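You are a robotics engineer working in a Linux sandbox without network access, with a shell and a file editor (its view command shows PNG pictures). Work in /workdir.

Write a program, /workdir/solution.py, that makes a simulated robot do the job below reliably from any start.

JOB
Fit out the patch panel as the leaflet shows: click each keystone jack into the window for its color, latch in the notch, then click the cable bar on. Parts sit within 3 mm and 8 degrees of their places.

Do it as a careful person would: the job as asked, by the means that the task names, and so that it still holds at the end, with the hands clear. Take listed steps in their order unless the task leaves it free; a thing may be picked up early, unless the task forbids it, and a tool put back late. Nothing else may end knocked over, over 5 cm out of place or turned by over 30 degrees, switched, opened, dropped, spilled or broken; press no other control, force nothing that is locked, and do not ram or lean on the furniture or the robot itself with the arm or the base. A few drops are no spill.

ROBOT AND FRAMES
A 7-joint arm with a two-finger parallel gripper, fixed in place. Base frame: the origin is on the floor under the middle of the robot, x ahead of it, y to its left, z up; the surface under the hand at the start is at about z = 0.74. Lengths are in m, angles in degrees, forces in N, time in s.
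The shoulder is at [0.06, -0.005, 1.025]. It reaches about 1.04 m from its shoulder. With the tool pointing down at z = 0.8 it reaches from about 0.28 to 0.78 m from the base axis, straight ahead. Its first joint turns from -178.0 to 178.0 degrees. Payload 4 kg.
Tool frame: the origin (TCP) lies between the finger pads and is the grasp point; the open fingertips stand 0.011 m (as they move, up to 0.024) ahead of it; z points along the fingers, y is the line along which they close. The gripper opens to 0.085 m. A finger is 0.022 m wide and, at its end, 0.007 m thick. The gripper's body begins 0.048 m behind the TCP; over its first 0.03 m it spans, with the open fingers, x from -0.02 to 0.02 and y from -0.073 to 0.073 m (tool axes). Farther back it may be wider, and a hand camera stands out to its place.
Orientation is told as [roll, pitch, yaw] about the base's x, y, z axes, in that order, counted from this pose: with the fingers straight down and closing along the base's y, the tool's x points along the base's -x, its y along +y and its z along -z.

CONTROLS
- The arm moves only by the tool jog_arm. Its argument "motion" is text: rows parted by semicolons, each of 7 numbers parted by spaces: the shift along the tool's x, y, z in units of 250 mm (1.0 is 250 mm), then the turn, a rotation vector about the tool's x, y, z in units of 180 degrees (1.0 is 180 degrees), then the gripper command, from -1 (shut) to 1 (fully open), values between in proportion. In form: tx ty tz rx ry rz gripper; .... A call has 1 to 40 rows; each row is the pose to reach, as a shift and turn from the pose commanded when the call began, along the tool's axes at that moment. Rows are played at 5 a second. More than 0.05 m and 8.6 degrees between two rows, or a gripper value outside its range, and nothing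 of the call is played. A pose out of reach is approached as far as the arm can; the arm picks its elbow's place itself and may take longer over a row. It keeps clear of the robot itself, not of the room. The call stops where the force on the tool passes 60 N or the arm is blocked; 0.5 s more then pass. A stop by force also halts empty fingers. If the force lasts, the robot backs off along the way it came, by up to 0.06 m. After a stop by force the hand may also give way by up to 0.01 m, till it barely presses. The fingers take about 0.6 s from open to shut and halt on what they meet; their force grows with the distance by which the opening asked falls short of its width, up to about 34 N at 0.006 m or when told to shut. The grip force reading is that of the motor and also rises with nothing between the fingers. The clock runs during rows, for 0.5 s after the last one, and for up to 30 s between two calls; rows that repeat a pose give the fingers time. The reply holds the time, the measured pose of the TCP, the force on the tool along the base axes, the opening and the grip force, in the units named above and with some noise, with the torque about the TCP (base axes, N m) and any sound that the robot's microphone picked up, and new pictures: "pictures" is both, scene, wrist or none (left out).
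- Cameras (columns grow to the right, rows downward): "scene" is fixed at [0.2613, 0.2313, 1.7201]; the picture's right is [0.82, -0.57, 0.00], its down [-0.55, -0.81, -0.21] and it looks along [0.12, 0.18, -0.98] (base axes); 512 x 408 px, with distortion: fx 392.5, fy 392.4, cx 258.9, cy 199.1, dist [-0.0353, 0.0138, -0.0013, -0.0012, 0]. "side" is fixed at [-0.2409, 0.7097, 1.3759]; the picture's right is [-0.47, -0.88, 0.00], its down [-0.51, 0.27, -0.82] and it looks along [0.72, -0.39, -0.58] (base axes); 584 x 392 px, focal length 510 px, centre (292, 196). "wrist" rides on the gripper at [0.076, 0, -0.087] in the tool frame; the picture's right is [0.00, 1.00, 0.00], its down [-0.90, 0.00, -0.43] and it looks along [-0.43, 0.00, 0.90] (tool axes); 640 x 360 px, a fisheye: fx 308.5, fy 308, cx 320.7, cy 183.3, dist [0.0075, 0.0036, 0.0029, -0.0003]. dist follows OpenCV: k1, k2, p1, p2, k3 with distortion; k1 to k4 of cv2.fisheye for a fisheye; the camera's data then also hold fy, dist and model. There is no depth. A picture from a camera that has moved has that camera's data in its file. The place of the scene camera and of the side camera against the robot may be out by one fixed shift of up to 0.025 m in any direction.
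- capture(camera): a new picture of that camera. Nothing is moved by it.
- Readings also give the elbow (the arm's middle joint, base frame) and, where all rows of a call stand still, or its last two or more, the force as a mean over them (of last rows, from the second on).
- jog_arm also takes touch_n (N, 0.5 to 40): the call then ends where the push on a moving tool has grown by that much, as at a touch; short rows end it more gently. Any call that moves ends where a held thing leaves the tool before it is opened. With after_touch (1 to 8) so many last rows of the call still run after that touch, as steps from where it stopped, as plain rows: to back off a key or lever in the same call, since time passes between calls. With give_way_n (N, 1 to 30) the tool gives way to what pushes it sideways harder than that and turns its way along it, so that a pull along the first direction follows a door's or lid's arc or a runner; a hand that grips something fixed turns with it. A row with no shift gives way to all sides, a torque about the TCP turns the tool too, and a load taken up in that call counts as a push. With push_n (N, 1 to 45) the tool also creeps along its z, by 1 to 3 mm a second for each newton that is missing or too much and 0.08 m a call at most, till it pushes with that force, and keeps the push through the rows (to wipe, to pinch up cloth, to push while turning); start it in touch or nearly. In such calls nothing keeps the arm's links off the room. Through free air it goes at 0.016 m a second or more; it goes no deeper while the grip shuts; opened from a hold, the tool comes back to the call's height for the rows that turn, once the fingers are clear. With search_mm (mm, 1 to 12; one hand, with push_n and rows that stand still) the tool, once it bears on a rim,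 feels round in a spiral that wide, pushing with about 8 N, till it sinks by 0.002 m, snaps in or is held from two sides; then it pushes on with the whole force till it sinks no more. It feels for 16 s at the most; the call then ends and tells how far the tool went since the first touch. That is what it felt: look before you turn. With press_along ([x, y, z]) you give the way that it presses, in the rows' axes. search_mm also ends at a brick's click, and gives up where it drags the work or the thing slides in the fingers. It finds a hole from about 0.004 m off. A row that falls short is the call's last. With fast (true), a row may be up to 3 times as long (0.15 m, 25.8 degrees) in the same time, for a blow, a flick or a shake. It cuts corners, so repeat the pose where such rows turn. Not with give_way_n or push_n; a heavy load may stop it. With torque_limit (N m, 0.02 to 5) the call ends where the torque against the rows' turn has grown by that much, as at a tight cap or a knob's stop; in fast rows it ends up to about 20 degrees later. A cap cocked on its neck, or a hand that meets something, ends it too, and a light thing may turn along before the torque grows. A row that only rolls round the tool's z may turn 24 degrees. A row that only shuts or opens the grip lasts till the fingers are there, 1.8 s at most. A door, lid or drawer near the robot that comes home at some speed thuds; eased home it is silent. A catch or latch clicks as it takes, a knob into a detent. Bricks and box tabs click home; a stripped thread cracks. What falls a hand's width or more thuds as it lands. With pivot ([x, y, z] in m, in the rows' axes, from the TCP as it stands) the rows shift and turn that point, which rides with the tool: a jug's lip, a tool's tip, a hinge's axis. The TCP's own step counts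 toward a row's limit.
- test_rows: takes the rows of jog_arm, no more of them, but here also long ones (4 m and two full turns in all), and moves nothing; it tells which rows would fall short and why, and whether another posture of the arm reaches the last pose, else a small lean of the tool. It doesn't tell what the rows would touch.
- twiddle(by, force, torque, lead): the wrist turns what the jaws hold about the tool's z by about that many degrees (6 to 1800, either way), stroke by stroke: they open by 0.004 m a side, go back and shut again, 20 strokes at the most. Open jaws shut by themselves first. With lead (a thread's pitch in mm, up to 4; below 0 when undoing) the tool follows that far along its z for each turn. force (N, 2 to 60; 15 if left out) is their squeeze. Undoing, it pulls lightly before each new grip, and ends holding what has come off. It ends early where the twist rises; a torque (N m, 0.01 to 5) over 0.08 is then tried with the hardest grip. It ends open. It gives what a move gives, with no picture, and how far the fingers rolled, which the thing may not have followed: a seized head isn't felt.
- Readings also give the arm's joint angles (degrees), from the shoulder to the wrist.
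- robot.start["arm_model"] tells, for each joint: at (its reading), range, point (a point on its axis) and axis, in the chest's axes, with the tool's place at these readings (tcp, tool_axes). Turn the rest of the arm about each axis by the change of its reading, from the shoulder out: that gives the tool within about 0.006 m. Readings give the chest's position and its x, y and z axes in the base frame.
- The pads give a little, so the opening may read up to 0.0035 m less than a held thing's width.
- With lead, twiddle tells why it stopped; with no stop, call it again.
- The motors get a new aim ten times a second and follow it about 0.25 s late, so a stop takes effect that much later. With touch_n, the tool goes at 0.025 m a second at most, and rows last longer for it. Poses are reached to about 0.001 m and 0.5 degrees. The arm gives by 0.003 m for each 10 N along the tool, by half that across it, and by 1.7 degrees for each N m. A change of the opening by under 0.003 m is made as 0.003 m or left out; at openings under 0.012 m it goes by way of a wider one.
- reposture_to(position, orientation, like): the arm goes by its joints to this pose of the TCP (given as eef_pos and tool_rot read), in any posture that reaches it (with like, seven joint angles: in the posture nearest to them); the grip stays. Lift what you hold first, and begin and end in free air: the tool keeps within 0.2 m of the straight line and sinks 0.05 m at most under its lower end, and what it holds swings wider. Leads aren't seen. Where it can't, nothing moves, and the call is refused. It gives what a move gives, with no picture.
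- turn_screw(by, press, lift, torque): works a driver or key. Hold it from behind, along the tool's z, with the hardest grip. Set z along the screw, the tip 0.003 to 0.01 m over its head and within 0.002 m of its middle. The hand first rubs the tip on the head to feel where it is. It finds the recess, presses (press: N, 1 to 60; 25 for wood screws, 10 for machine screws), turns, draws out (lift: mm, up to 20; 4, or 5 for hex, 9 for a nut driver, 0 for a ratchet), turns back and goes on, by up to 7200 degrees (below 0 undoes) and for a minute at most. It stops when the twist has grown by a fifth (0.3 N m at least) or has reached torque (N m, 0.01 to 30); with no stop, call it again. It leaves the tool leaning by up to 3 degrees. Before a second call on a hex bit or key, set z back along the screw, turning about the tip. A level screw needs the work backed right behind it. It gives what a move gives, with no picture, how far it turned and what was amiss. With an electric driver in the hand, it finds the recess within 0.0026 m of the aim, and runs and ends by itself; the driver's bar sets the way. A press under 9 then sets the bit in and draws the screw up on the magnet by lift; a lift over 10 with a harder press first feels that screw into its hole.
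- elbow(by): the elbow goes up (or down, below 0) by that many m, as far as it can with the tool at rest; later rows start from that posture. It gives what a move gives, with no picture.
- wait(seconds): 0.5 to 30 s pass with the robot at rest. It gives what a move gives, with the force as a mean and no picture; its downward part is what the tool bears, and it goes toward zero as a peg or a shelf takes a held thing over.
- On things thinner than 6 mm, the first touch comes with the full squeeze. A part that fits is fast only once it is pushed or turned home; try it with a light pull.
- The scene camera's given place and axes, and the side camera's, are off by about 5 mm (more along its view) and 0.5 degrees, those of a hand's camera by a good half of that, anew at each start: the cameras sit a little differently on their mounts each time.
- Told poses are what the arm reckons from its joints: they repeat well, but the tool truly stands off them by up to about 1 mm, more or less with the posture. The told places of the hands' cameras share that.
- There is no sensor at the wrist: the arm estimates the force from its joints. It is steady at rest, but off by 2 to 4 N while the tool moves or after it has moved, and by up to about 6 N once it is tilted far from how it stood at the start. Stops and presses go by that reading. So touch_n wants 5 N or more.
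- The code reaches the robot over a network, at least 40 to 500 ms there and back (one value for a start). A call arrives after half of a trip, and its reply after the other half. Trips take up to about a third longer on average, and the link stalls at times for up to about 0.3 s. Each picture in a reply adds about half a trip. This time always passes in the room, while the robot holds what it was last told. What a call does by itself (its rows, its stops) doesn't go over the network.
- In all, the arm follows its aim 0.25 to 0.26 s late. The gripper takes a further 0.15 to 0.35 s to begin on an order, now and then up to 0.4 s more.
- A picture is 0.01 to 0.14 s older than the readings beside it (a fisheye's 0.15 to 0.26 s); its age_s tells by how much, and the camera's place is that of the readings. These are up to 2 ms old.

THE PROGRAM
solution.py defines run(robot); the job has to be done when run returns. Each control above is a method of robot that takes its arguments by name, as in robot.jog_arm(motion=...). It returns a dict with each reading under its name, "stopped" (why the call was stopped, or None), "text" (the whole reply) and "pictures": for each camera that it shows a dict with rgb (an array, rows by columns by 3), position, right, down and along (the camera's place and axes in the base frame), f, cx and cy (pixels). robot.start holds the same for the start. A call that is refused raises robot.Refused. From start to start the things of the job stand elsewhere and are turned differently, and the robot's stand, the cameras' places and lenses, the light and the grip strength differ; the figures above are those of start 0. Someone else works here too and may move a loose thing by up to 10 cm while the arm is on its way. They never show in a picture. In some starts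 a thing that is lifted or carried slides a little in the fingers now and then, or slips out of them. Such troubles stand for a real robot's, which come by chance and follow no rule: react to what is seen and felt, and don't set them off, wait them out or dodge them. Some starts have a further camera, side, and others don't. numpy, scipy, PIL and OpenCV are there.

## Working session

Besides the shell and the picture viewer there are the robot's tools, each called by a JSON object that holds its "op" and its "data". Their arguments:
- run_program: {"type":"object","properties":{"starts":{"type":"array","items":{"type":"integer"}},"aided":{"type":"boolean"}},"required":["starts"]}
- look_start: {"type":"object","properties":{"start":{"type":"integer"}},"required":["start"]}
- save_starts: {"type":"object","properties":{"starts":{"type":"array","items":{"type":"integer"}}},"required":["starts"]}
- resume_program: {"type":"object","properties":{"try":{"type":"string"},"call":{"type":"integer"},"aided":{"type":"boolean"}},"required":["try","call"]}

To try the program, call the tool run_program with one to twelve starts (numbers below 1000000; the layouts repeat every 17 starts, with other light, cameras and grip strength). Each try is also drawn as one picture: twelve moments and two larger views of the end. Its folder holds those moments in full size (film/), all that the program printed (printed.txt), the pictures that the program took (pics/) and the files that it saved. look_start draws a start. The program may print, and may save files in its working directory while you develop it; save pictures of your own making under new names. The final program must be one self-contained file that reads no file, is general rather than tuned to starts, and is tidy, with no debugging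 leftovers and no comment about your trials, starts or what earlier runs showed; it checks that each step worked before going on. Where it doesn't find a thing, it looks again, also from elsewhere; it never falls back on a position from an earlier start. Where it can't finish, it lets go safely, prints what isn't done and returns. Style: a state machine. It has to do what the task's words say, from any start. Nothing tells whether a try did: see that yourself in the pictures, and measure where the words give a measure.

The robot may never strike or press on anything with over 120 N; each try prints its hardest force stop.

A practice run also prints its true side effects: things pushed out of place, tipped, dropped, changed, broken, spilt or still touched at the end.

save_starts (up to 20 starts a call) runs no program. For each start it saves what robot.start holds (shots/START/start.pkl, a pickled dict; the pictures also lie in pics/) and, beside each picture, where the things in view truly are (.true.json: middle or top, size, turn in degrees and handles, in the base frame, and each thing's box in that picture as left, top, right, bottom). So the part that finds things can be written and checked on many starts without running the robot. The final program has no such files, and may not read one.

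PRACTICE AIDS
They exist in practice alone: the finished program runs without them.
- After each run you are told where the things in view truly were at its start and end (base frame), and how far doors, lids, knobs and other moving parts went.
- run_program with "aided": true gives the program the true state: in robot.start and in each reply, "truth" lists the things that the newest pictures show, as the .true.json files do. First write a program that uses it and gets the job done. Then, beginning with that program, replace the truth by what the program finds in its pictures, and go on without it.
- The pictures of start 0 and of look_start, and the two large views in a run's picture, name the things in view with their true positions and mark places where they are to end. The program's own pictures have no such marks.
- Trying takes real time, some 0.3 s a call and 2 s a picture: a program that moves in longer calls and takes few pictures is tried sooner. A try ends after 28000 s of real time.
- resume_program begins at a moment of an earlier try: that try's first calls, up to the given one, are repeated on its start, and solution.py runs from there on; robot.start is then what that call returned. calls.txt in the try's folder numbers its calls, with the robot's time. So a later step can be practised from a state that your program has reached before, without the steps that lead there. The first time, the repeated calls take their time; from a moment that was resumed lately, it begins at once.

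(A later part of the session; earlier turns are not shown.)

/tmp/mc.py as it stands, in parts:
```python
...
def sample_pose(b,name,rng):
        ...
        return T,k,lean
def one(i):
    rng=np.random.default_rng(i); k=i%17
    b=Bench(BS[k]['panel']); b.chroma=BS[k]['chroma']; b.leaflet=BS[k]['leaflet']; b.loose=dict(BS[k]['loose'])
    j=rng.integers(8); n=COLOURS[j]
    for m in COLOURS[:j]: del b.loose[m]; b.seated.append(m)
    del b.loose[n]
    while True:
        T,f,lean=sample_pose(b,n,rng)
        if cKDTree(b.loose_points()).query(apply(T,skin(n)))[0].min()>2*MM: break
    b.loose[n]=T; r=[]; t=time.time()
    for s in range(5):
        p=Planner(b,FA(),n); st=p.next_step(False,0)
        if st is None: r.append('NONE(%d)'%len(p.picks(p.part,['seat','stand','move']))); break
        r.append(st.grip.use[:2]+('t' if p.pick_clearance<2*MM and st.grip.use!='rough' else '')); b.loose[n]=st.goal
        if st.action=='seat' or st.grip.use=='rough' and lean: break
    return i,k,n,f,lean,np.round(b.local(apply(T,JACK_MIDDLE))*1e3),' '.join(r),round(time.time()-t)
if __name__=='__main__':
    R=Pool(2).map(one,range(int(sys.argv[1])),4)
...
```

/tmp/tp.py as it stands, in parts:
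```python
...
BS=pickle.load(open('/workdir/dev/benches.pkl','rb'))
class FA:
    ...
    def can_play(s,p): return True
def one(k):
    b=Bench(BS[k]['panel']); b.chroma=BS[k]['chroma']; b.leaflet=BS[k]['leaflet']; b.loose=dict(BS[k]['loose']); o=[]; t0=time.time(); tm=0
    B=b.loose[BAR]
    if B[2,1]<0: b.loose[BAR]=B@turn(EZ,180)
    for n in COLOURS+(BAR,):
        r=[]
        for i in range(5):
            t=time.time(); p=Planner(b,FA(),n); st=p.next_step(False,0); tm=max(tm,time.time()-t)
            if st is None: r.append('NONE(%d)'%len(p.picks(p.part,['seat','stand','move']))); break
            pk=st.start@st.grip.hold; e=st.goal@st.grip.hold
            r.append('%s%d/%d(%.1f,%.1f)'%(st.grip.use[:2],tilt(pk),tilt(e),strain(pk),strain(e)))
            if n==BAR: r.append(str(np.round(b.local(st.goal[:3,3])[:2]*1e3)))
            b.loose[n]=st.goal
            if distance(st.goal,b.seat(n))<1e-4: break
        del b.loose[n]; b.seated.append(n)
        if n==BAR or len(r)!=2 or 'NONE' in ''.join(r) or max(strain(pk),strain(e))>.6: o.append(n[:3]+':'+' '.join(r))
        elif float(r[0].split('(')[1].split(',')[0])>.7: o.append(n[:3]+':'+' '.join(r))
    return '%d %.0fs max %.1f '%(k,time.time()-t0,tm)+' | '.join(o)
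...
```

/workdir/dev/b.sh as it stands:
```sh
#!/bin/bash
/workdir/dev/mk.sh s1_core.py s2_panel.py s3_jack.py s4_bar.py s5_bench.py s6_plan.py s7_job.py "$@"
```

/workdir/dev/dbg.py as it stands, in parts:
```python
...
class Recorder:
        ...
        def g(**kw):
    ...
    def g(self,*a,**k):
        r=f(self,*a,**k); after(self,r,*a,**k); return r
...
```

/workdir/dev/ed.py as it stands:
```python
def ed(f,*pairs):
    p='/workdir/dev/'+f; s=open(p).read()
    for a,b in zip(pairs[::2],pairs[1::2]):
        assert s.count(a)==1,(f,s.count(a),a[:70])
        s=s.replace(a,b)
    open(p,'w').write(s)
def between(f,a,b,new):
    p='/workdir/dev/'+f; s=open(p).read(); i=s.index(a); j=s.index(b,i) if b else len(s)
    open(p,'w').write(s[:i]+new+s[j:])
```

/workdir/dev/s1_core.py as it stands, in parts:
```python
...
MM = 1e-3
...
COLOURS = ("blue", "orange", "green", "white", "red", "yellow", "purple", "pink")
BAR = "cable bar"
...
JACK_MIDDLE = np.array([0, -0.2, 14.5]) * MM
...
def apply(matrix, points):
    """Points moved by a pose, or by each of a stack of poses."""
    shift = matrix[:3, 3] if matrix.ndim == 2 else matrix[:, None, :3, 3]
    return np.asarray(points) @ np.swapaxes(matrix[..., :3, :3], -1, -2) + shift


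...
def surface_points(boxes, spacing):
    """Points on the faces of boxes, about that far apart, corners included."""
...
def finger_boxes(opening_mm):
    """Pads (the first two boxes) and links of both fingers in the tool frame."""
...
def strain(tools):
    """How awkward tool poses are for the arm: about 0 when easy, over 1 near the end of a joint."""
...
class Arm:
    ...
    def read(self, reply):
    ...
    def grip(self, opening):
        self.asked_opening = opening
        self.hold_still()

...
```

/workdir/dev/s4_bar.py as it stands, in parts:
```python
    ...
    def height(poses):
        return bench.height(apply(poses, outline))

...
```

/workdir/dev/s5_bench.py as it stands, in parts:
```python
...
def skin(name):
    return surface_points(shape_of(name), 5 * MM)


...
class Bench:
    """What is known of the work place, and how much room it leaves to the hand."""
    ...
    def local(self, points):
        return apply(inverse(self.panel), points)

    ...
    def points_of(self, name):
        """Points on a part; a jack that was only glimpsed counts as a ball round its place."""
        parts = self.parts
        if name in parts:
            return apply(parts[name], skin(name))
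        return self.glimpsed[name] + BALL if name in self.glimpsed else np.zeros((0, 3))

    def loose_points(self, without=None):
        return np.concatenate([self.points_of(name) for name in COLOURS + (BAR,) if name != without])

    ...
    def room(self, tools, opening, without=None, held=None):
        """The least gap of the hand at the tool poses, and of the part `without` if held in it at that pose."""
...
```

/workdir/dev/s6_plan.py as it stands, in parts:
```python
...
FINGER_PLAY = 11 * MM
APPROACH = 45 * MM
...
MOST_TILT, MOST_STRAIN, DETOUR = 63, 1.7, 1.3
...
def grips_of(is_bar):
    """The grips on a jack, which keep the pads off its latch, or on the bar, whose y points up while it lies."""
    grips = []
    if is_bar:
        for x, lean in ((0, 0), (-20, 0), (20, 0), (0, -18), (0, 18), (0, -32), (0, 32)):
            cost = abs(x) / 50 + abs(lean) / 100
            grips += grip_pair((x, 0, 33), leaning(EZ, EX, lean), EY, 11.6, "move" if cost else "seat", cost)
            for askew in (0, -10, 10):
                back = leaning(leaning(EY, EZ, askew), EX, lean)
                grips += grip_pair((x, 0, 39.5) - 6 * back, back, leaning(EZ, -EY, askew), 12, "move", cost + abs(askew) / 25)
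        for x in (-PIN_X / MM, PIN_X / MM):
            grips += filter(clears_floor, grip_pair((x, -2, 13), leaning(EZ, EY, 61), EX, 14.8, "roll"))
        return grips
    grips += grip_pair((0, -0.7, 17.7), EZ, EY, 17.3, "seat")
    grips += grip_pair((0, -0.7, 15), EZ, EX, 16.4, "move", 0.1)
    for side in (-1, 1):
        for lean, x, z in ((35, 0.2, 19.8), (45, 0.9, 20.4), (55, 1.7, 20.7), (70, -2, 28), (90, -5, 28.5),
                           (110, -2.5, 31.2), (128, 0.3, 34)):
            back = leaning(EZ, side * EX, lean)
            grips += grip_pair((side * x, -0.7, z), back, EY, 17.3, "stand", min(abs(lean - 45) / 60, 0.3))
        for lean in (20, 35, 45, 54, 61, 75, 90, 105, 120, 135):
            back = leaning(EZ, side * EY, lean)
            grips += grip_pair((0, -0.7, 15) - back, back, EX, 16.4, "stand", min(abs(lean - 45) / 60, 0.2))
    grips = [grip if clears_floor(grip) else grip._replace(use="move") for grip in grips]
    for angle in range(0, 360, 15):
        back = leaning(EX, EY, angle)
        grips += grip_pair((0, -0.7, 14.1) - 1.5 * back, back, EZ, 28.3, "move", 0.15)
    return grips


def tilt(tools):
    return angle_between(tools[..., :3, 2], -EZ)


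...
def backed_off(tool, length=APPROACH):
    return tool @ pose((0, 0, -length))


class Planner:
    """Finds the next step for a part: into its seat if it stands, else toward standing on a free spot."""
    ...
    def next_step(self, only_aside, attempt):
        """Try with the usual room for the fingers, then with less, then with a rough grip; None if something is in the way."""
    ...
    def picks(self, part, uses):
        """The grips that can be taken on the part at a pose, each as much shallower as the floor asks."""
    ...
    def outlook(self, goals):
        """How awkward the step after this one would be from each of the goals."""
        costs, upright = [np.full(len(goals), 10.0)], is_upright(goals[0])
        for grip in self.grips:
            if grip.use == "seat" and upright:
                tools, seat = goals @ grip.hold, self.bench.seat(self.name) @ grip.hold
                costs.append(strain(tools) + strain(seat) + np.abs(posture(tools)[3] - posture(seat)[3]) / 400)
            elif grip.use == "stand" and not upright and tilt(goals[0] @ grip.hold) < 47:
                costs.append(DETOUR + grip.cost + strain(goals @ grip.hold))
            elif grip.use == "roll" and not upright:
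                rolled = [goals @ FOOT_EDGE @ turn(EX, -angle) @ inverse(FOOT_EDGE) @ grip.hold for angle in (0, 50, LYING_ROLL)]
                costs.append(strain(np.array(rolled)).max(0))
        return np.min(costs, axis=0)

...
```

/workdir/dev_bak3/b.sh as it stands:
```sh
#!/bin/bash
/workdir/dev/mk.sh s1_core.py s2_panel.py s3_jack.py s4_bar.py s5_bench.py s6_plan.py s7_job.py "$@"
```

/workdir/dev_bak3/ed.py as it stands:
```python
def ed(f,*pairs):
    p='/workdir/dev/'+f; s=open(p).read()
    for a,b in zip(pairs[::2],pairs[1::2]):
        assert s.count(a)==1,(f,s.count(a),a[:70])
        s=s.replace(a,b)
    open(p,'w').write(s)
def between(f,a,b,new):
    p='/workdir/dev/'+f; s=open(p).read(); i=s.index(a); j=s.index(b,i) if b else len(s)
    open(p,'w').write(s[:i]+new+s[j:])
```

```bash
cd /workdir/dev && cp -r /workdir/dev /workdir/dev_bak4 && cat off.py && cat > /tmp/mc2.py <<'E'
src=open('/tmp/mc.py').read()
exec(src[:src.index('\ndef one(i)')])
def setup(i):
    rng=np.random.default_rng(i); k=i%17
    b=Bench(BS[k]['panel']); b.chroma=BS[k]['chroma']; b.leaflet=BS[k]['leaflet']; b.loose=dict(BS[k]['loose'])
    j=rng.integers(8); n=COLOURS[j]
    for m in COLOURS[:j]: del b.loose[m]; b.seated.append(m)
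    del b.loose[n]
    while True:
        T,f,lean=sample_pose(b,n,rng)
        if cKDTree(b.loose_points()).query(apply(T,skin(n)))[0].min()>2*MM: break
    b.loose[n]=T
    return b,n,f,lean
if __name__=='__main__':
  for i in range(3,200,17):
    b,n,f,lean=setup(i)
    if f!=1: continue
    print(i,n,f,lean,b.panel[:3,3])
    for s in range(4):
        p=Planner(b,FA(),n); pk=p.picks(p.part,['seat','stand','move'])
        print('  ',np.round(b.local(p.part[:3,3])*1e3),[(g.use,round(g.width*1e3),round(float(tilt(p.part@g.hold))),round(float(g.cost),1)) for g in pk])
        st=p.next_step(False,0); print('   ->',st.grip.use,st.action); b.loose[n]=st.goal
E
OMP_NUM_THREADS=1 python /tmp/mc2.py
```

```text
import pickle,glob,os,sys,time
for _f in ('s1_core','s2_panel','s3_jack','s4_bar','s5_bench','s6_plan'):
    if os.path.exists(f'/workdir/dev/{_f}.py'): exec(open(f'/workdir/dev/{_f}.py').read())
np.set_printoptions(precision=4,suppress=True,linewidth=160)
def loadview(f,mount=np.eye(4)):
    d=pickle.load(open(f,'rb')); a=d['arm']
    if 'wrist' not in d['pictures']: return None
    T=pose(a['eef_pos'],Rotation.from_euler('xyz',a['tool_rot'],degrees=True).as_matrix())@TOOL_DOWN
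    v=View(d['pictures']['wrist'],mount,T,a['gripper_width']); v.tag=d.get('tag'); v.file=f; v.truth={t['name']:t for t in d.get('truth',[])}; v.arm=a
    return v
def loadrun(r,mount=None):
    cal=pickle.load(open(r+'/cal.pkl','rb')) if os.path.exists(r+'/cal.pkl') else dict(mount=np.eye(4),panel=None)
    vs=[loadview(f,cal['mount'] if mount is None else mount) for f in sorted(glob.glob(r+'/c0*.pkl')+glob.glob(r+'/c1*.pkl'))]
    return [v for v in vs if v],cal
def yaw(T): return np.degrees(np.arctan2(T[1,0],T[0,0]))
def save(f,im): cv2.imwrite(f,np.clip(im,0,255).astype(np.uint8)[...,::-1] if im.ndim==3 else np.clip(im,0,255).astype(np.uint8))
def grid(ims,cols):
    ims=[i if i.ndim==3 else np.dstack([i]*3) for i in ims]
    h=max(i.shape[0] for i in ims); w=max(i.shape[1] for i in ims)
    ims=[np.pad(np.float32(i),((0,h-i.shape[0]),(0,w-i.shape[1]),(0,0))) for i in ims]
    while len(ims)%cols: ims.append(np.zeros_like(ims[0]))
    return np.vstack([np.hstack(ims[k:k+cols]) for k in range(0,len(ims),cols)])
RUNS=['/workdir/runs/014_start0']+[f'/workdir/runs/015_start{i}' for i in range(1,13)]+[f'/workdir/runs/016_start{i}' for i in range(13,17)]
def crop(v,p,r=48,s=2):
    u=v.project(p); M=np.array([[s,0,r*s-u[0]*s],[0,s,r*s-u[1]*s]],float)
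    return cv2.warpAffine(v.rgb,M,(2*r*s,2*r*s),flags=cv2.INTER_CUBIC) if s!=1 else cv2.warpAffine(v.rgb,M,(2*r,2*r)),M
def boardchroma(vs,P):
    g=Map(P,(-.29,.29),(-.13,.1),BOARD_TOP,.005); bs=[]
    for v in vs[:3]:
        rgb,seen=g.lay_out(v); bs.append(np.median(chroma(rgb[seen]),0))
    return np.median(bs,0)
def overlay(v,name,T,r=40,s=3,at=None):
    im,M=crop(v,apply(T,own_middle(name)) if at is None else at,r,s); im=np.ascontiguousarray(np.clip(im,0,255).astype(np.uint8))
    eye=apply(inverse(T),v.camera[:3,3]); pairs,ins=probes(name==BAR,tuple(eye),tuple(np.round(T[2,:3]/abs(T[2,:3]).max()*.51)),.5e-3); n=len(ins)
    for pts,col in ((pairs[:n].mean(1),(0,255,255)),(pairs[n:,0],(255,255,0))):
        for u in v.project(apply(T,pts))@M[:,:2].T+M[:,2]: cv2.circle(im,(int(round(u[0]*8)),int(round(u[1]*8))),6,col,-1,cv2.LINE_AA,3)
    return im
def label(im,t):
    cv2.putText(im,t,(2,12),0,.42,(0,0,0),3); cv2.putText(im,t,(2,12),0,.42,(255,255,255),1); return im
3 purple 1 False [0.2534 0.4375 0.7592]
   [74. -8. 28.] [('move', 16, 45, 0.8), ('move', 16, 45, 1.7), ('move', 16, 45, 1.1)]
   -> move move
   [ 45. -86.  -2.] [('stand', 16, 45, 0.9), ('stand', 16, 45, 0.1), ('move', 16, 36, 0.8), ('stand', 16, 36, 0.2), ('move', 16, 29, 0.8), ('stand', 16, 29, 0.2), ('move', 16, 15, 0.5), ('move', 16, 15, 0.2), ('move', 16, 0, 0.2), ('move', 16, 0, 0.2), ('move', 16, 15, 0.2), ('move', 16, 15, 0.3), ('move', 16, 30, 0.2), ('move', 16, 30, 0.7), ('move', 16, 45, 0.3), ('move', 16, 45, 1.1), ('move', 28, 15, 0.7), ('move', 28, 0, 1.6), ('move', 28, 0, 0.1), ('move', 28, 15, 1.6), ('move', 28, 15, 0.1), ('move', 28, 30, 1.7), ('move', 28, 30, 0.1)]
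   -> stand move
   [-182.   60.  -11.] [('seat', 17, 0, 0.0), ('seat', 17, 0, 1.0), ('move', 16, 0, 0.2), ('move', 16, 0, 0.1), ('stand', 16, 20, 0.7), ('stand', 16, 20, 0.4), ('stand', 16, 35, 1.4), ('stand', 16, 35, 1.1), ('stand', 17, 35, 0.5), ('stand', 17, 35, 1.5), ('stand', 17, 45, 0.7), ('stand', 17, 55, 1.1), ('stand', 16, 20, 0.2), ('stand', 16, 20, 0.2), ('stand', 16, 35, 0.3)]
   -> seat seat
   [60.  0. -8.] [('seat', 17, 0, 0.0), ('seat', 17, 0, 0.0), ('stand', 17, 35, 0.2), ('stand', 17, 35, 0.7), ('stand', 17, 45, 0.6), ('stand', 17, 55, 0.9), ('stand', 17, 35, 0.6), ('stand', 17, 35, 0.2), ('stand', 17, 45, 0.6), ('stand', 17, 45, 0.0), ('stand', 17, 55, 1.0)]
   -> seat seat
54 green 1 False [0.2534 0.4375 0.7592]
   [-44. -46.  17.] []
   -> rough move
   [-31. -89.  17.] []
   -> rough move
   [ 29. -89.  17.] []
   -> rough move
   [-31. -89.  17.] []
   -> rough move
88 red 1 False [0.2534 0.4375 0.7592]
   [14. 18. 28.] [('move', 16, 45, 1.2), ('move', 16, 45, 1.9)]
   -> move move
   [196.  31.   4.] [('stand', 16, 59, 1.0), ('stand', 16, 50, 0.2), ('move', 16, 50, 0.9), ('stand', 16, 43, 0.2), ('move', 16, 43, 0.8), ('move', 16, 29, 0.2), ('move', 16, 29, 0.7), ('move', 16, 14, 0.2), ('move', 16, 14, 0.5), ('move', 16, 1, 0.2), ('move', 16, 1, 0.3), ('move', 16, 16, 0.2), ('move', 16, 16, 0.2), ('move', 16, 31, 0.5), ('move', 16, 31, 0.2), ('move', 28, 33, 0.6), ('move', 28, 33, 1.5), ('move', 28, 20, 0.1), ('move', 28, 20, 0.9), ('move', 28, 14, 0.1), ('move', 28, 14, 0.7), ('move', 28, 20, 0.1), ('move', 28, 20, 0.4), ('move', 28, 33, 0.7), ('move', 28, 33, 1.3)]
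   -> stand move
   [-179.   59.  -11.] [('seat', 17, 0, 0.0), ('seat', 17, 0, 0.0), ('move', 16, 0, 0.1), ('move', 16, 0, 1.6), ('stand', 17, 35, 0.3), ('stand', 17, 35, 0.5), ('stand', 17, 45, 0.4), ('stand', 17, 45, 0.6), ('stand', 17, 55, 1.3), ('stand', 16, 20, 0.2), ('stand', 16, 20, 1.5), ('stand', 16, 35, 0.5), ('stand', 16, 45, 0.3), ('stand', 16, 54, 0.5), ('stand', 16, 61, 0.6), ('stand', 17, 35, 0.3), ('stand', 17, 35, 0.2), ('stand', 17, 45, 0.3), ('stand', 17, 45, 0.0)]
   -> seat seat
   [12.  0. -8.] [('seat', 17, 0, 0.0), ('seat', 17, 0, 0.1), ('stand', 17, 35, 0.2), ('stand', 17, 35, 0.7), ('stand', 17, 45, 0.0), ('stand', 17, 45, 0.6), ('stand', 17, 55, 1.0), ('stand', 17, 35, 0.5), ('stand', 17, 35, 0.2), ('stand', 17, 45, 0.6), ('stand', 17, 45, 0.0), ('stand', 17, 55, 1.0)]
   -> seat seat
105 green 1 False [0.2534 0.4375 0.7592]
   [-41. -23.  28.] []
   -> rough move
   [-30. -92.  17.] []
   -> rough move
   [-90. -92.  17.] []
   -> rough move
   [-30. -92.  17.] []
   -> rough move
173 purple 1 False [0.2534 0.4375 0.7592]
   [80. 49. 17.] []
   -> rough move
   [178.  60.  17.] [('move', 16, 60, 0.9), ('move', 16, 45, 0.7), ('move', 16, 45, 0.2)]
   -> move move
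   [254.  85.  -2.] [('stand', 16, 45, 0.6), ('stand', 16, 45, 0.1), ('move', 16, 36, 0.5), ('stand', 16, 36, 0.2), ('move', 16, 29, 0.5), ('stand', 16, 29, 0.2), ('move', 16, 15, 0.4), ('move', 16, 15, 0.2), ('move', 16, 0, 0.2), ('move', 16, 0, 0.2), ('move', 16, 15, 0.2), ('move', 16, 15, 0.2), ('move', 16, 30, 0.2), ('move', 16, 30, 0.4), ('move', 16, 45, 0.7), ('move', 28, 30, 1.3), ('move', 28, 15, 0.2), ('move', 28, 15, 1.5), ('move', 28, 0, 0.1), ('move', 28, 0, 1.4), ('move', 28, 15, 0.2), ('move', 28, 15, 1.2), ('move', 28, 30, 0.5), ('move', 28, 45, 0.9), ('move', 28, 60, 1.6)]
   -> stand move
   [150. -92. -11.] [('seat', 17, 0, 0.0), ('seat', 17, 0, 0.1), ('move', 16, 0, 0.1), ('move', 16, 0, 1.1), ('stand', 17, 35, 0.2), ('stand', 17, 35, 1.0), ('stand', 17, 45, 0.0), ('stand', 17, 45, 0.9), ('stand', 17, 55, 1.2), ('stand', 16, 20, 1.7), ('stand', 17, 35, 0.9), ('stand', 17, 35, 0.2), ('stand', 17, 45, 1.0), ('stand', 17, 45, 0.0), ('stand', 17, 55, 1.4), ('stand', 16, 20, 0.2), ('stand', 16, 20, 1.5), ('stand', 16, 35, 0.2), ('stand', 16, 35, 1.5), ('stand', 16, 45, 0.1), ('stand', 16, 45, 1.4)]
   -> seat seat
```

```bash
cd /workdir/dev && python - <<'E'
from ed import *
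ed('s6_plan.py','''            elif grip.use == "stand" and not upright and tilt(goals[0] @ grip.hold) < 47:
                costs.append(DETOUR + grip.cost + strain(goals @ grip.hold))
''','''            elif self.name != BAR and not upright and tilt(goals[0] @ grip.hold) < 47:
                costs.append(DETOUR * (1 if grip.use == "stand" else 2) + grip.cost + strain(goals @ grip.hold))
''','(20, 35, 45, 54, 61, 75, 90, 105, 120, 135)','(20, 35, 45, 54, 61, 75, 90, 105, 120, 135, 150)')
E
OMP_NUM_THREADS=1 python /tmp/mc.py 300; OMP_NUM_THREADS=1 python /tmp/tp.py
```

```text
[('mo st se', 147), ('se', 40), ('st se', 38), ('mo se', 22), ('ro mo st se', 20), ('ro st se', 11), ('mot st se', 9), ('ro se', 4), ('mo mo se', 2), ('mot se', 2), ('se se', 2), ('ro', 1), ('ro mo mo se', 1), ('mo mo st se', 1)] 11
0 12s max 1.5 blu:mo0/0(0.0,0.0) st45/45(0.0,0.2) se0/0(0.0,0.0) | gre:mo15/14(0.0,0.0) st45/45(0.0,0.2) se0/0(0.0,0.0) | whi:mo1/0(0.0,0.0) st45/45(0.0,0.2) se0/0(0.0,0.0) | red:mo15/15(0.4,0.0) st43/61(0.0,0.4) se0/0(0.0,0.0) | yel:mo13/14(0.0,0.0) mo34/54(0.1,0.0) se0/0(0.0,0.0) | pur:mo15/14(0.0,0.0) st45/45(0.2,0.0) se0/0(0.0,0.0) | cab:mo8/8(0.0,0.0) [185. -15.] ro38/61(0.0,1.0) [177. -15.] se0/0(0.0,0.0) [0. 0.]
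1 10s max 0.8 blu:mo29/30(0.0,0.0) st35/55(0.1,0.3) se0/0(0.1,0.0) | gre:mo30/29(0.0,0.0) st45/45(0.0,0.2) se0/0(0.0,0.0) | whi:mo15/14(0.0,0.0) st45/45(0.0,0.2) se0/0(0.1,0.0) | cab:mo8/8(0.0,0.0) [245. -15.] ro38/61(0.0,0.7) [237. -15.] se0/0(0.0,0.0) [-0.  0.]
2 11s max 1.6 gre:mo15/14(0.0,0.0) st45/44(0.3,0.0) se0/0(0.0,0.0) | whi:ro0/0(1.0,0.0) st28/44(0.0,0.0) se0/0(0.0,0.0) | pur:mo0/0(0.0,0.0) st45/45(0.0,0.2) se0/0(0.0,0.0) | pin:mo29/29(0.0,0.0) st45/44(0.1,0.0) se0/0(0.0,0.0) | cab:se0/0(0.4,0.0) [ 0. -0.]
3 10s max 1.7 blu:mo0/0(0.0,0.0) mo35/54(0.7,0.0) se0/0(0.0,0.0) | ora:mo7/19(0.1,0.1) st35/54(0.0,0.4) se0/0(0.0,0.0) | red:mo4/0(0.0,0.0) st45/45(0.0,0.2) se0/0(0.0,0.0) | pin:mo16/29(0.0,0.0) st45/45(0.0,0.2) se0/0(0.0,0.0) | cab:se0/0(0.0,0.0) [0. 0.]
4 10s max 0.8 gre:mo0/0(0.0,0.0) st45/45(0.0,0.3) se0/0(0.0,0.0) | red:mo15/14(0.0,0.0) st45/45(0.0,0.2) se0/0(0.0,0.0) | yel:mo30/30(0.0,0.0) st45/45(0.0,0.3) se0/0(0.0,0.0) | cab:mo0/0(0.0,0.0) [185. -15.] ro38/61(0.3,0.4) [177. -15.] se0/0(0.0,0.0) [0. 0.]
5 9s max 0.8 gre:mo40/30(0.0,0.0) st45/45(0.0,0.3) se0/0(0.0,0.0) | red:mo1/0(0.0,0.0) st35/54(0.0,0.4) se0/0(0.0,0.0) | cab:mo0/0(0.3,0.0) [215. -15.] ro38/61(0.3,0.5) [207. -15.] se0/0(0.0,0.0) [0. 0.]
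6 10s max 1.1 blu:ro0/0(0.0,0.0) st45/44(0.0,0.2) se0/0(0.0,0.0) | ora:mo6/19(0.0,0.0) st45/44(0.0,0.2) se0/0(0.0,0.0) | pur:mo30/29(0.0,0.0) st45/44(0.1,0.0) se0/0(0.0,0.0) | cab:mo0/0(0.3,0.0) [185. -15.] ro38/61(0.0,0.9) [177. -15.] se0/0(0.0,0.0) [0. 0.]
7 9s max 2.2 cab:se0/0(0.0,0.0) [ 0. -0.]
8 12s max 1.0 blu:mo0/0(0.0,0.0) st45/45(0.0,0.2) se0/0(0.1,0.0) | ora:mo1/0(0.0,0.0) st45/45(0.0,0.2) se0/0(0.0,0.0) | whi:mo0/0(0.0,0.0) st45/45(0.5,0.0) se0/0(0.0,0.0) | red:mo14/14(0.0,0.0) st45/45(0.0,0.2) se0/0(0.0,0.0) | yel:mo1/0(0.0,0.0) st45/45(0.4,0.0) se0/0(0.0,0.0) | pur:mo0/0(0.0,0.0) st45/45(0.0,0.2) se0/0(0.0,0.0) | cab:mo8/8(0.0,0.0) [185. -15.] ro38/61(0.0,0.9) [177. -15.] se0/0(0.0,0.0) [0. 0.]
9 8s max 1.0 cab:mo8/8(0.1,0.0) [185. -15.] ro38/61(0.0,0.6) [177. -15.] se0/0(0.0,0.0) [ 0. -0.]
10 9s max 1.1 ora:mo15/14(0.1,0.0) st45/45(0.0,0.2) se0/0(0.0,0.0) | whi:mo29/30(0.0,0.0) st45/45(0.1,0.0) se0/0(0.0,0.0) | red:mo45/44(1.0,0.1) st45/45(0.0,0.0) se0/0(0.0,0.0) | pur:mo55/30(0.1,0.0) st45/44(0.0,0.3) se0/0(0.0,0.0) | cab:mo8/8(0.0,0.0) [185. -15.] ro38/61(0.0,0.9) [177. -15.] se0/0(0.0,0.0) [0. 0.]
11 10s max 1.7 blu:mo35/54(1.1,0.0) se0/0(0.0,0.0) | ora:mo14/14(0.1,0.0) st45/45(0.2,0.0) se0/0(0.0,0.0) | red:st35/54(0.8,0.3) se0/0(0.0,0.0) | pur:mo0/0(0.0,0.0) st45/45(0.0,0.2) se0/0(0.0,0.0) | cab:mo0/0(0.5,0.0) [185. -15.] ro38/61(1.6,0.6) [177. -15.] se0/0(0.0,0.0) [-0.  0.]
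12 9s max 0.8 blu:mo0/0(0.1,0.0) st45/45(0.5,0.0) se0/0(0.0,0.0) | whi:mo15/14(0.0,0.0) st45/45(0.0,0.2) se0/0(0.0,0.0) | pur:mo31/30(0.0,0.0) st45/45(0.1,0.0) se0/0(0.0,0.0) | cab:se0/0(0.1,0.0) [ 0. -0.]
13 13s max 1.9 ora:mo0/0(0.0,0.0) st45/45(0.0,0.2) se0/0(0.0,0.0) | whi:mo15/14(0.0,0.0) st45/45(0.0,0.2) se0/0(0.0,0.0) | pin:mo0/0(0.0,0.0) st45/45(0.0,0.4) se0/0(0.0,0.0) | cab:mo8/8(0.0,0.0) [185. -15.] ro38/61(0.4,0.4) [177. -15.] se0/0(0.0,0.0) [0. 0.]
14 9s max 1.4 ora:mo34/45(0.1,0.1) st45/44(0.0,0.0) se0/0(0.0,0.0) | red:mo35/54(0.9,0.0) se0/0(0.0,0.0) | yel:mo19/19(0.0,0.0) mo34/54(0.1,0.0) se0/0(0.0,0.0) | cab:se0/0(0.2,0.0) [-0.  0.]
15 11s max 1.8 blu:mo16/15(0.1,0.0) st43/61(0.0,0.3) se0/0(0.0,0.0) | whi:st45/45(1.0,0.0) se0/0(0.0,0.0) | yel:mo0/0(0.0,0.0) st45/45(0.0,0.2) se0/0(0.0,0.0) | pur:mo18/29(0.0,0.0) st45/45(0.1,0.0) se0/0(0.0,0.0) | cab:mo8/8(0.0,0.0) [215. -15.] ro38/61(0.0,0.6) [207. -15.] se0/0(0.0,0.0) [ 0. -0.]
16 11s max 2.1 ora:mo8/19(0.1,0.0) st45/45(0.0,0.2) se0/0(0.0,0.0) | red:mo19/19(0.0,0.0) st45/45(0.0,0.2) se0/0(0.0,0.0) | pur:mo0/0(0.0,0.0) st45/45(0.0,0.2) se0/0(0.0,0.0) | cab:mo0/0(0.2,0.0) [245. -15.] ro38/61(0.1,0.5) [237. -15.] se0/0(0.0,0.0) [0. 0.]
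```

```bash
cd /workdir/dev && cat > /tmp/t3.py <<'E'
src=open('/tmp/tp.py').read()
exec(src[:src.index('\ndef one(k)')])
for k,n in ((2,'white'),(6,'blue')):
    b=Bench(BS[k]['panel']); b.chroma=BS[k]['chroma']; b.leaflet=BS[k]['leaflet']; b.loose=dict(BS[k]['loose'])
    for m in COLOURS[:COLOURS.index(n)]: del b.loose[m]; b.seated.append(m)
    p=Planner(b,FA(),n); T=p.part
    print(k,n,b.panel[:3,3],T[:3,3],b.local(apply(T,JACK_MIDDLE))*1e3,'up in part',T[2,:3])
    for m in b.loose:
        if m!=n: print('   ',m,round(cKDTree(b.points_of(m)).query(b.points_of(n))[0].min()*1e3))
    for g in p.grips:
        t=T@g.hold
        if tilt(t)<MOST_TILT and abs(t[2,1])<.6:
            pads = surface_points(finger_boxes(round((g.width + FINGER_PLAY / 2) / MM))[:2], 4 * MM)
            back = max(1.4 * MM - b.height(apply(t, pads)), 0) / -t[2, 2]
            t2=backed_off(t,back)
            print('  ',g.use,round(g.width*1e3),round(float(tilt(t))),'strain %.1f back %.1f room %.1f'%(strain(t),back*1e3,1e3*b.room([backed_off(t2,l) for l in np.linspace(0,APPROACH,4)],g.width+FINGER_PLAY,n)))
E
OMP_NUM_THREADS=1 python /tmp/t3.py
```

```text
2 white [0.4678 0.438  0.7588] [0.5206 0.5646 0.7489] [-61.3281 116.9947  -4.773 ] up in part [ 0.8922 -0.2869  0.3488]
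    cable bar 28
    red 138
    yellow 210
    purple 258
    pink 307
   stand 17 37 strain 0.3 back 0.0 room -5.6
   stand 17 37 strain 0.2 back 0.0 room -5.6
   stand 17 29 strain 0.8 back 0.0 room -0.5
   stand 17 29 strain 0.6 back 0.0 room -0.5
   stand 17 21 strain 6.2 back 0.0 room 5.9
   move 17 21 strain 5.9 back 0.0 room 5.9
   stand 17 17 strain 75.2 back 0.0 room 6.0
   move 17 17 strain 74.8 back 0.0 room 6.0
   move 17 27 strain 307.2 back 0.0 room 6.6
   move 17 27 strain 306.8 back 0.0 room -5.3
   move 17 44 strain 645.9 back 0.0 room -36.1
   move 17 44 strain 645.5 back 0.0 room -36.1
   move 17 61 strain 955.7 back 0.0 room -38.8
   move 17 61 strain 955.4 back 0.0 room -38.8
   move 28 27 strain 354.0 back 0.0 room 4.3
   move 28 27 strain 353.6 back 0.0 room -6.3
   move 28 38 strain 643.9 back 2.0 room -21.0
   move 28 38 strain 643.4 back 2.0 room -21.0
   move 28 51 strain 957.0 back 5.6 room -39.9
   move 28 51 strain 956.7 back 5.6 room -39.9
   move 28 59 strain 0.3 back 8.9 room -33.4
   move 28 59 strain 0.3 back 8.9 room -13.7
   move 28 46 strain 0.1 back 4.1 room -5.9
   move 28 46 strain 0.0 back 4.1 room -5.9
   move 28 34 strain 0.7 back 0.9 room -0.5
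   move 28 34 strain 0.5 back 0.9 room -0.5
   move 28 24 strain 16.9 back 0.0 room 5.3
   move 28 24 strain 16.5 back 0.0 room 5.3
   move 28 21 strain 133.8 back 0.0 room 7.0
   move 28 21 strain 133.4 back 0.0 room 7.0
6 blue [0.2887 0.5458 0.7586] [0.3381 0.5747 0.7569] [ 1.1698 49.5287 -1.7745] up in part [ 1.      0.0017 -0.0055]
    cable bar 33
    orange 168
    green 299
    white 190
    red 138
    yellow 13
    purple 197
    pink 217
   stand 17 55 strain 0.6 back 17.3 room -4.0
   stand 17 55 strain 0.8 back 17.3 room 1.9
   stand 17 45 strain 0.3 back 14.4 room 4.1
   stand 17 45 strain 0.5 back 14.4 room 4.1
   stand 17 35 strain 0.2 back 9.6 room 4.1
   move 17 35 strain 0.3 back 9.6 room 4.1
   stand 17 20 strain 0.1 back 9.6 room 4.2
   move 17 20 strain 0.1 back 9.6 room 4.2
   move 17 0 strain 0.0 back 8.2 room 4.2
   move 17 0 strain 0.0 back 8.2 room 4.2
   move 17 20 strain 0.1 back 7.4 room 2.3
   move 17 20 strain 0.1 back 7.4 room 2.3
   move 17 38 strain 0.4 back 9.4 room 3.0
   move 17 38 strain 0.2 back 9.4 room 3.0
   move 28 0 strain 1.6 back 0.0 room -0.2
   move 28 0 strain 0.0 back 0.0 room -0.2
   move 28 15 strain 3.2 back 0.0 room -0.2
   move 28 15 strain 1.6 back 0.0 room -0.2
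   move 28 30 strain 113.2 back 0.0 room 0.0
   move 28 30 strain 111.6 back 0.0 room 0.0
   move 28 45 strain 370.8 back 0.7 room -25.4
   move 28 45 strain 369.2 back 0.7 room -25.4
   move 28 60 strain 701.7 back 4.2 room -37.4
   move 28 60 strain 700.2 back 4.2 room -37.4
   move 28 60 strain 1.9 back 14.9 room -19.5
   move 28 60 strain 0.3 back 14.9 room -2.9
   move 28 45 strain 2.0 back 4.9 room -2.6
   move 28 45 strain 0.3 back 4.9 room -2.6
   move 28 30 strain 1.5 back 0.0 room -1.9
   move 28 30 strain 0.1 back 0.0 room -1.9
   move 28 15 strain 1.6 back 0.0 room -1.4
   move 28 15 strain 0.0 back 0.0 room -1.4
```

```bash
cd /workdir/dev && ./b.sh dbg.py x_drop.py && cat seq.py
```

```text
import sys,re
for r in sys.argv[1:]:
    out=[];cur=None
    for l in open(f'/workdir/runs/{r}/log.txt'):
        m=re.match(r'^(\w+) (None|cable bar|\w+)  call (\d+)',l)
        if m:
            st,n,c=m.groups()
            if st in('choose_part','approach','pick','carry','set_down','locate_bar','check_seat','plan','line_up'): 
                last=st; continue
            if n!=cur: out.append(f'\n  {n}@{c}:'); cur=n
            out.append({'locate':'L','enter':'E'}.get(st,st))
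        elif l.startswith('DROP'): out.append('DROP'+re.sub(r'\.\d*','',l.split('->')[1].strip()).replace('array','').replace(' ',''))
        elif 'on purpose' in l: pass
        elif 'SETBACK' in l: out.append('[!%s: %s]'%(last,l.split('SETBACK')[1].strip()[:45]))
        elif l.strip().startswith('step'): w=l.split(); out.append(w[1][:2]+w[4]+'/'+w[6])
        elif 'search_mm' in l: out.append('s')
        elif 'snap' in l: m=re.search(r"push_n': (\d+)",l); out.append('*'+(m.group(1) if m else ''))
        elif 'heard' in l: out.append('<'+l.split('heard:')[1].strip()[:25]+'>')
        elif 'test:' in l: out.append('T')
    print(r,' '.join(out))
```

{"op": "run_program", "data": {"starts": [36,40], "aided": true}}

```text
start 36: the program ran to its end; ended at 3067 s after 1253 calls; force stops 0; side effects: none; picture: runs/032_start36/film.png
truly, at the start (base frame, m): blue keystone middle [0.571, 0.294, 0.756], turned -1.0 degrees; orange keystone middle [0.361, 0.426, 0.756], turned 17.0 degrees; green keystone middle [0.648, 0.262, 0.756], turned 146.0 degrees; white keystone middle [0.506, 0.566, 0.753], turned 45.0 degrees; red keystone middle [0.346, 0.626, 0.756], turned 36.0 degrees; yellow keystone middle [0.608, 0.354, 0.756], turned 18.0 degrees; purple keystone middle [0.264, 0.414, 0.751], turned -139.0 degrees; pink keystone middle [0.722, 0.305, 0.756], turned 119.0 degrees; cable bar middle [0.521, 0.493, 0.77], turned -45.0 degrees; patch panel middle [0.467, 0.438, 0.759], turned -45.0 degrees; panel kit board middle [0.456, 0.428, 0.748], turned -45.0 degrees
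truly, at the end (base frame, m): blue keystone middle [0.409, 0.499, 0.766], turned -45.0 degrees; orange keystone middle [0.426, 0.482, 0.766], turned -45.0 degrees; green keystone middle [0.443, 0.465, 0.766], turned -45.0 degrees; white keystone middle [0.46, 0.448, 0.766], turned -45.0 degrees; red keystone middle [0.477, 0.431, 0.766], turned -45.0 degrees; yellow keystone middle [0.494, 0.414, 0.766], turned -45.0 degrees; purple keystone middle [0.511, 0.397, 0.766], turned -45.0 degrees; pink keystone middle [0.528, 0.381, 0.766], turned -45.0 degrees; cable bar middle [0.467, 0.439, 0.781], turned 135.0 degrees; patch panel middle [0.467, 0.439, 0.759], turned -45.0 degrees; panel kit board middle [0.456, 0.428, 0.748], turned -45.0 degrees; panel leaflet middle [0.686, 0.641, 0.873], turned -53.0 degrees
orange: dropped on purpose
green: dropped on purpose
white: stopped in row 6: the held thing left the tool; the commanded pose is now the measured one
white: dropped on purpose
white: dropped on purpose
white: dropped on purpose
white: dropped on purpose
red: dropped on purpose
red: dropped on purpose
yellow: dropped on purpose
purple: dropped on purpose
purple: dropped on purpose
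pink: dropped on purpose
cable bar: dropped on purpose
cable bar: dropped on purpose
cable bar: dropped on purpose
All eight jacks and the cable bar are clicked in.
calls 1238 clock 3066.9 cpu 494

start 40: the program ran to its end; ended at 2890 s after 1267 calls; force stops 0; side effects: none; picture: runs/032_start40/film.png
truly, at the start (base frame, m): blue keystone middle [0.327, 0.58, 0.756], turned -18.0 degrees; orange keystone middle [0.194, 0.432, 0.754], turned -135.0 degrees; green keystone middle [0.397, 0.257, 0.756], turned -60.0 degrees; white keystone middle [0.107, 0.533, 0.756], turned -104.0 degrees; red keystone middle [0.16, 0.545, 0.756], turned 2.0 degrees; yellow keystone middle [0.355, 0.553, 0.756], turned 53.0 degrees; purple keystone middle [0.183, 0.758, 0.756], turned 162.0 degrees; pink keystone middle [0.431, 0.354, 0.756], turned -41.0 degrees; cable bar middle [0.457, 0.531, 0.755], turned 128.0 degrees; patch panel middle [0.29, 0.544, 0.759], turned -45.0 degrees; panel kit board middle [0.279, 0.534, 0.748], turned -45.0 degrees
truly, at the end (base frame, m): blue keystone middle [0.232, 0.605, 0.766], turned -44.0 degrees; orange keystone middle [0.249, 0.588, 0.766], turned -44.0 degrees; green keystone middle [0.266, 0.571, 0.766], turned -45.0 degrees; white keystone middle [0.282, 0.554, 0.766], turned -45.0 degrees; red keystone middle [0.299, 0.537, 0.766], turned -45.0 degrees; yellow keystone middle [0.316, 0.52, 0.766], turned -45.0 degrees; purple keystone middle [0.333, 0.503, 0.766], turned -45.0 degrees; pink keystone middle [0.35, 0.486, 0.766], turned -45.0 degrees; cable bar middle [0.338, 0.587, 0.77], turned 123.0 degrees; patch panel middle [0.29, 0.545, 0.759], turned -45.0 degrees; panel kit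 board middle [0.279, 0.534, 0.748], turned -45.0 degrees; panel leaflet middle [0.543, 0.719, 0.873], turned -35.0 degrees
orange: dropped on purpose
orange: stopped in row 10: the held thing left the tool; the commanded pose is now the measured one
green: dropped on purpose
white: dropped on purpose
white: the fingers closed to 20.6 mm
white: the fingers closed to 20.6 mm
white: dropped on purpose
white: dropped on purpose
white: dropped on purpose
red: dropped on purpose
red: dropped on purpose
yellow: dropped on purpose
yellow: stopped in row 25: the held thing left the tool; the commanded pose is now the measured one
purple: dropped on purpose
purple: dropped on purpose
pink: dropped on purpose
pink: dropped on purpose
cable bar: dropped on purpose
Not done: cable bar
calls 1253 clock 2889.7 cpu 434
```

```bash
cd /workdir && python dev/seq.py 032_start36 032_start40 | cut -c1-900; grep -n "cable bar" runs/032_start40/log.txt | head -5; awk '/choose_part pink/{f=1} f' runs/032_start40/log.txt | tail -120 | cut -c1-200 | head -90
```

```text
032_start36 
  None@0: find_panel 
  blue@18: L mo17/35/55 se17/0/0 E s *35 
  orange@57: L mo17/35/55 se17/0/0 DROP(([-123,-126,-0]),90) recover L L survey L L survey L mo28/0/0 L mo16/45/45 se17/0/0 E s *35 
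  green@187: L mo28/15/15 L mo17/44/45 se17/0/0 DROP(([-22,-8,13]),0) recover L se17/0/0 E s *25 
  white@264: L mo24/0/0 L mo17/9/45 [!carry: stopped in row 6: the held thing left the too] recover L mo17/21/20 L mo17/44/45 DROP(([-48,-122,-0]),90) recover L L survey L mo28/15/15 DROP(([-41,62,-3]),90) recover L L survey L mo17/45/45 se17/0/0 DROP(([-39,74,2]),180) recover L L survey L mo16/46/45 L mo16/45/45 se17/0/0 DROP(([-42,73,-0]),90) recover L L survey L mo16/44/45 se17/0/0 E s *25 
  red@551: L mo17/35/55 se17/0/0 DROP(([15,-1,12]),26) recover L mo17/34/45 se17/0/0 DROP(([79,58,-3]),90) recover L L survey L mo17/44/45 se17/0/0 E *25 
  yellow@675: L mo17/36/55 se17/0/0 DROP(([32,-7,13]),0) recover L mo17/45/45 se17/0/0 E s *35 
  purple@744: L mo28/1/0 L mo16/45/45 se17/0/0 DROP(([13,-77,-3]),90) recover L L survey L mo17/45/45 se17/0/0 DROP(([82,47,-0]),105) recover L L survey L mo16/14/16 L mo16/43/61 se17/0/0 E s *35 
  pink@925: L mo28/30/30 L mo17/45/45 se17/0/0 DROP(([82,-3,9]),21) recover L se17/0/0 press_home *25 inspect 
  cable bar@1000: L survey L survey L survey L mo12/9/9 L ro15/38/61 roll L se12/0/0 DROP(([8,25,16]),3) recover L survey L se12/0/0 DROP(([-21,-17,16]),3) recover L survey L se12/0/0 DROP(([-41,38,10]),0) recover L survey L se12/0/0 E *35 finish
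032_start40 
  None@0: find_panel 
  blue@18: L mo28/0/0 L mo17/45/45 se17/0/0 E s *25 
  orange@75: L mo28/30/15 L mo17/46/45 se17/0/0 DROP(([-55,-53,0]),90) recover L mo16/36/54 se17/0/0 [!carry: stopped in row 10: the held thing left the to] recover L L survey L se17/0/0 E s *35 
  green@202: L mo17/44/45 se17/0/0 DROP(([-3,3,8]),90) recover L mo17/35/55 se17/0/0 E s *25 
  white@271: L mo17/35/55 se17/0/0 DROP(([-88,-50,-2]),90) recover L L survey L mo28/14/15 [!pick: the fingers closed to 20.6 mm] recover L mo28/15/15 [!pick: the fingers closed to 20.6 mm] recover L mo28/0/0 DROP(([-61,-7,30]),90) recover L mo17/44/45 se17/0/0 DROP(([-2,6,14]),0) recover L se17/0/0 DROP(([-1,2,14]),0) recover L se17/0/0 E *35 
  red@453: L mo17/46/45 se17/0/0 DROP(([-42,-43,0]),90) recover L mo28/1/0 L mo16/45/45 se17/0/0 DROP(([-11,-56,-2]),90) recover L L survey L mo17/20/20 L mo17/45/45 se17/0/0 E s *25 
  yellow@615: L mo17/35/55 se17/0/0 DROP(([20,77,-2]),90) recover L L survey L mo17/36/55 [!carry: stopped in row 25: the held thing left the to] recover L L survey L mo17/45/45 se17/0/0 E *25 
  purple@742: L mo28/30/30 L mo17/45/45 se17/0/0 DROP(([50,23,14]),1) recover L mo17/45/45 se17/0/0 DROP(([81,113,-2]),97) recover L L survey L mo29/0/0 L mo17/46/45 se17/0/0 E *25 
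  pink@902: L mo17/45/45 se17/0/0 DROP(([74,-62,-2]),90) recover L L survey L mo28/0/0 L mo17/45/45 DROP(([158,-45,-2]),90) recover L L survey L mo17/35/55 se17/0/0 E *25 inspect 
  cable bar@1057: L mo12/1/1 L ro15/38/61 roll L se12/0/0 DROP(([3,63,11]),180) recover L survey L survey L survey L survey L survey L survey L survey skip_part finish
783:locate cable bar  call 1057 clock 2400 cpu 351
784:locate_bar cable bar  call 1057 clock 2400 cpu 351
785:      confirms cable bar [0.34 0.23 0.34 0.19]
786:plan cable bar  call 1066 clock 2434 cpu 355
788:approach cable bar  call 1067 clock 2434 cpu 355
choose_part pink  call 1048 clock 2382 cpu 333
inspect pink  call 1048 clock 2382 cpu 333
      panel [-0.68 -0.13  0.  ] mm [0.   0.   0.09] deg agree 0.93
      follow blue [0.06 0.2  0.14] mm [ 0.    0.   -0.54] deg
      window blue [-0.01 -0.01  1.12] mm [-0.54  0.68 -0.49] deg [0.53 0.4  0.56 0.45] [0.44 0.36 0.51 0.45]
      follow orange [-0.2   0.24  0.14] mm [ 0.    0.   -0.18] deg
      window orange [-0.51 -0.41  1.14] mm [-1.62  1.74  0.32] deg [0.52 0.4  0.59 0.51] [0.45 0.35 0.53 0.47]
      follow green [0.01 0.23 0.19] mm [ 0.   0.  -1.3] deg
      window green [-0.81 -0.22  1.23] mm [-0.94  2.23 -1.42] deg [0.47 0.45 0.59 0.54] [0.34 0.37 0.58 0.42]
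      follow white [-0.22 -0.13  0.14] mm [ 0.    0.   -0.68] deg
      window white [-1.34  1.2   1.41] mm [ 2.35  2.9  -1.59] deg [0.21 0.31 0.39 0.45] [0.21 0.22 0.36 0.34]
      follow red [-0.01 -0.11  0.09] mm [0.   0.   0.22] deg
      window red [ 0.49 -1.24  1.37] mm [-4.   -0.95  2.97] deg [0.45 0.52 0.52 0.41] [0.37 0.44 0.51 0.26]
      follow yellow [0.4  0.45 0.16] mm [0.   0.   0.97] deg
      window yellow [ 1.13 -1.21  0.78] mm [-3.66 -1.58  1.44] deg [0.44 0.46 0.43] [0.38 0.4  0.37]
      follow purple [0.38 0.31 0.11] mm [0.   0.   0.16] deg
      window purple [0.48 1.06 1.03] mm [ 2.3  -0.63 -2.04] deg [0.4  0.38 0.29 0.41] [0.33 0.34 0.26 0.35]
      follow pink [-0.2   0.26  0.18] mm [ 0.    0.   -4.01] deg
      window pink [-0.89  1.85  2.35] mm [4.38 2.2  0.08] deg [0.41 0.4  0.47] [0.26 0.26 0.35]
choose_part pink  call 1057 clock 2400 cpu 351
locate cable bar  call 1057 clock 2400 cpu 351
locate_bar cable bar  call 1057 clock 2400 cpu 351
      confirms cable bar [0.34 0.23 0.34 0.19]
plan cable bar  call 1066 clock 2434 cpu 355
      step move move w 12 tilt 1/1 strain 0.3/0.0 [124.84  86.03  -2.11] -> [185.47 -15.     1.78]
approach cable bar  call 1067 clock 2434 cpu 355
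      follow cable bar [ 1.02 -0.03  0.1 ] mm [-0.    0.28 -0.01] deg
      confirms cable bar [0.35]
pick cable bar  call 1070 clock 2448 cpu 356
   [1072] {'touch_n': 8} [129.75 124.23  14.51] F [-0.8, 0.3, -1.6] w 0.0227  []
      width 10.9 [ 0.2  -2.23  0.39] mm [-0.  0.  0.] deg
carry cable bar  call 1073 clock 2453 cpu 356
set_down cable bar  call 1075 clock 2459 cpu 356
   [1076] {'touch_n': 5} [223.91 -14.81  20.61] F [-1.7, -0.3, 1.3] w 0.0101  []
locate cable bar  call 1078 clock 2464 cpu 356
locate_bar cable bar  call 1078 clock 2464 cpu 356
      confirms cable bar [0.3  0.29 0.3  0.33]
plan cable bar  call 1087 clock 2482 cpu 359
      step roll roll w 15 tilt 38/61 strain 0.0/0.9 [187.24 -13.51   1.77] -> [178.68 -13.53 -11.  ]
approach cable bar  call 1088 clock 2482 cpu 360
      follow cable bar [-0.74  0.09  0.16] mm [-0.   -0.13 -0.03] deg
      confirms cable bar [0.39]
pick cable bar  call 1091 clock 2492 cpu 360
   [1093] {'touch_n': 8} [ 215.04 -123.91   16.21] F [2.4, -1.1, 1.9] w 0.0259  []
      width 14.7 [0.   0.58 0.03] mm [0. 0. 0.] deg
roll cable bar  call 1094 clock 2498 cpu 360
set_down cable bar  call 1095 clock 2502 cpu 360
   [1096] {'touch_n': 5} [ 159.96 -124.26   14.71] F [-4.2, 1.5, 1.8] w 0.0147 stopped in row 3: the force on the tool changed by as much a []
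locate cable bar  call 1098 clock 2507 cpu 360
locate_bar cable bar  call 1098 clock 2507 cpu 360
      confirms cable bar [0.36 0.44 0.43 0.36]
plan cable bar  call 1107 clock 2526 cpu 363
      step seat seat w 12 tilt 0/0 strain 0.0/0.0 [180.45 -12.54 -11.17] -> [0. 0. 0.]
approach cable bar  call 1108 clock 2526 cpu 364
      follow cable bar [ 0.19  0.59 -0.09] mm [0.   0.   0.02] deg
      confirms cable bar [0.39]
pick cable bar  call 1111 clock 2536 cpu 364
   [1113] {'touch_n': 8} [179.71 -12.18  45.81] F [-0.1, 1.1, 2.3] w 0.0224  []
      width 11.9 [-0.57  0.   -0.08] mm [0. 0. 0.] deg
carry cable bar  call 1114 clock 2542 cpu 364
DROP cable bar seat [-9.  8.  0.] -> (array([ 3.17, 63.44, 11.01]), 180)
  SETBACK dropped on purpose
recover cable bar  call 1118 clock 2551 cpu 364
locate cable bar  call 1119 clock 2554 cpu 364
locate_bar cable bar  call 1119 clock 2554 cpu 364
survey cable bar  call 1119 clock 2554 cpu 364
locate cable bar  call 1132 clock 2580 cpu 373
locate_bar cable bar  call 1132 clock 2580 cpu 373
      confirms cable bar [ 0.13 -0.03  0.06  0.09]
survey cable bar  call 1141 clock 2607 cpu 376
locate cable bar  call 1154 clock 2635 cpu 385
locate_bar cable bar  call 1154 clock 2635 cpu 385
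      confirms cable bar [0.04 0.14 0.02 0.  ]
survey cable bar  call 1163 clock 2661 cpu 388
locate cable bar  call 1176 clock 2690 cpu 397
locate_bar cable bar  call 1176 clock 2690 cpu 397
      confirms cable bar [0.02 0.16 0.02 0.05]
survey cable bar  call 1185 clock 2716 cpu 400
locate cable bar  call 1198 clock 2748 cpu 408
locate_bar cable bar  call 1198 clock 2748 cpu 408
      confirms cable bar [ 0.2  -0.08  0.27 -0.  ]
survey cable bar  call 1207 clock 2775 cpu 412
locate cable bar  call 1220 clock 2804 cpu 420
locate_bar cable bar  call 1220 clock 2804 cpu 420
      confirms cable bar [0.05 0.1  0.02 0.04]
survey cable bar  call 1229 clock 2829 cpu 423
locate cable bar  call 1242 clock 2858 cpu 431
locate_bar cable bar  call 1242 clock 2858 cpu 431
      confirms cable bar [-0.02  0.16  0.02  0.02]
survey cable bar  call 1251 clock 2884 cpu 434
```

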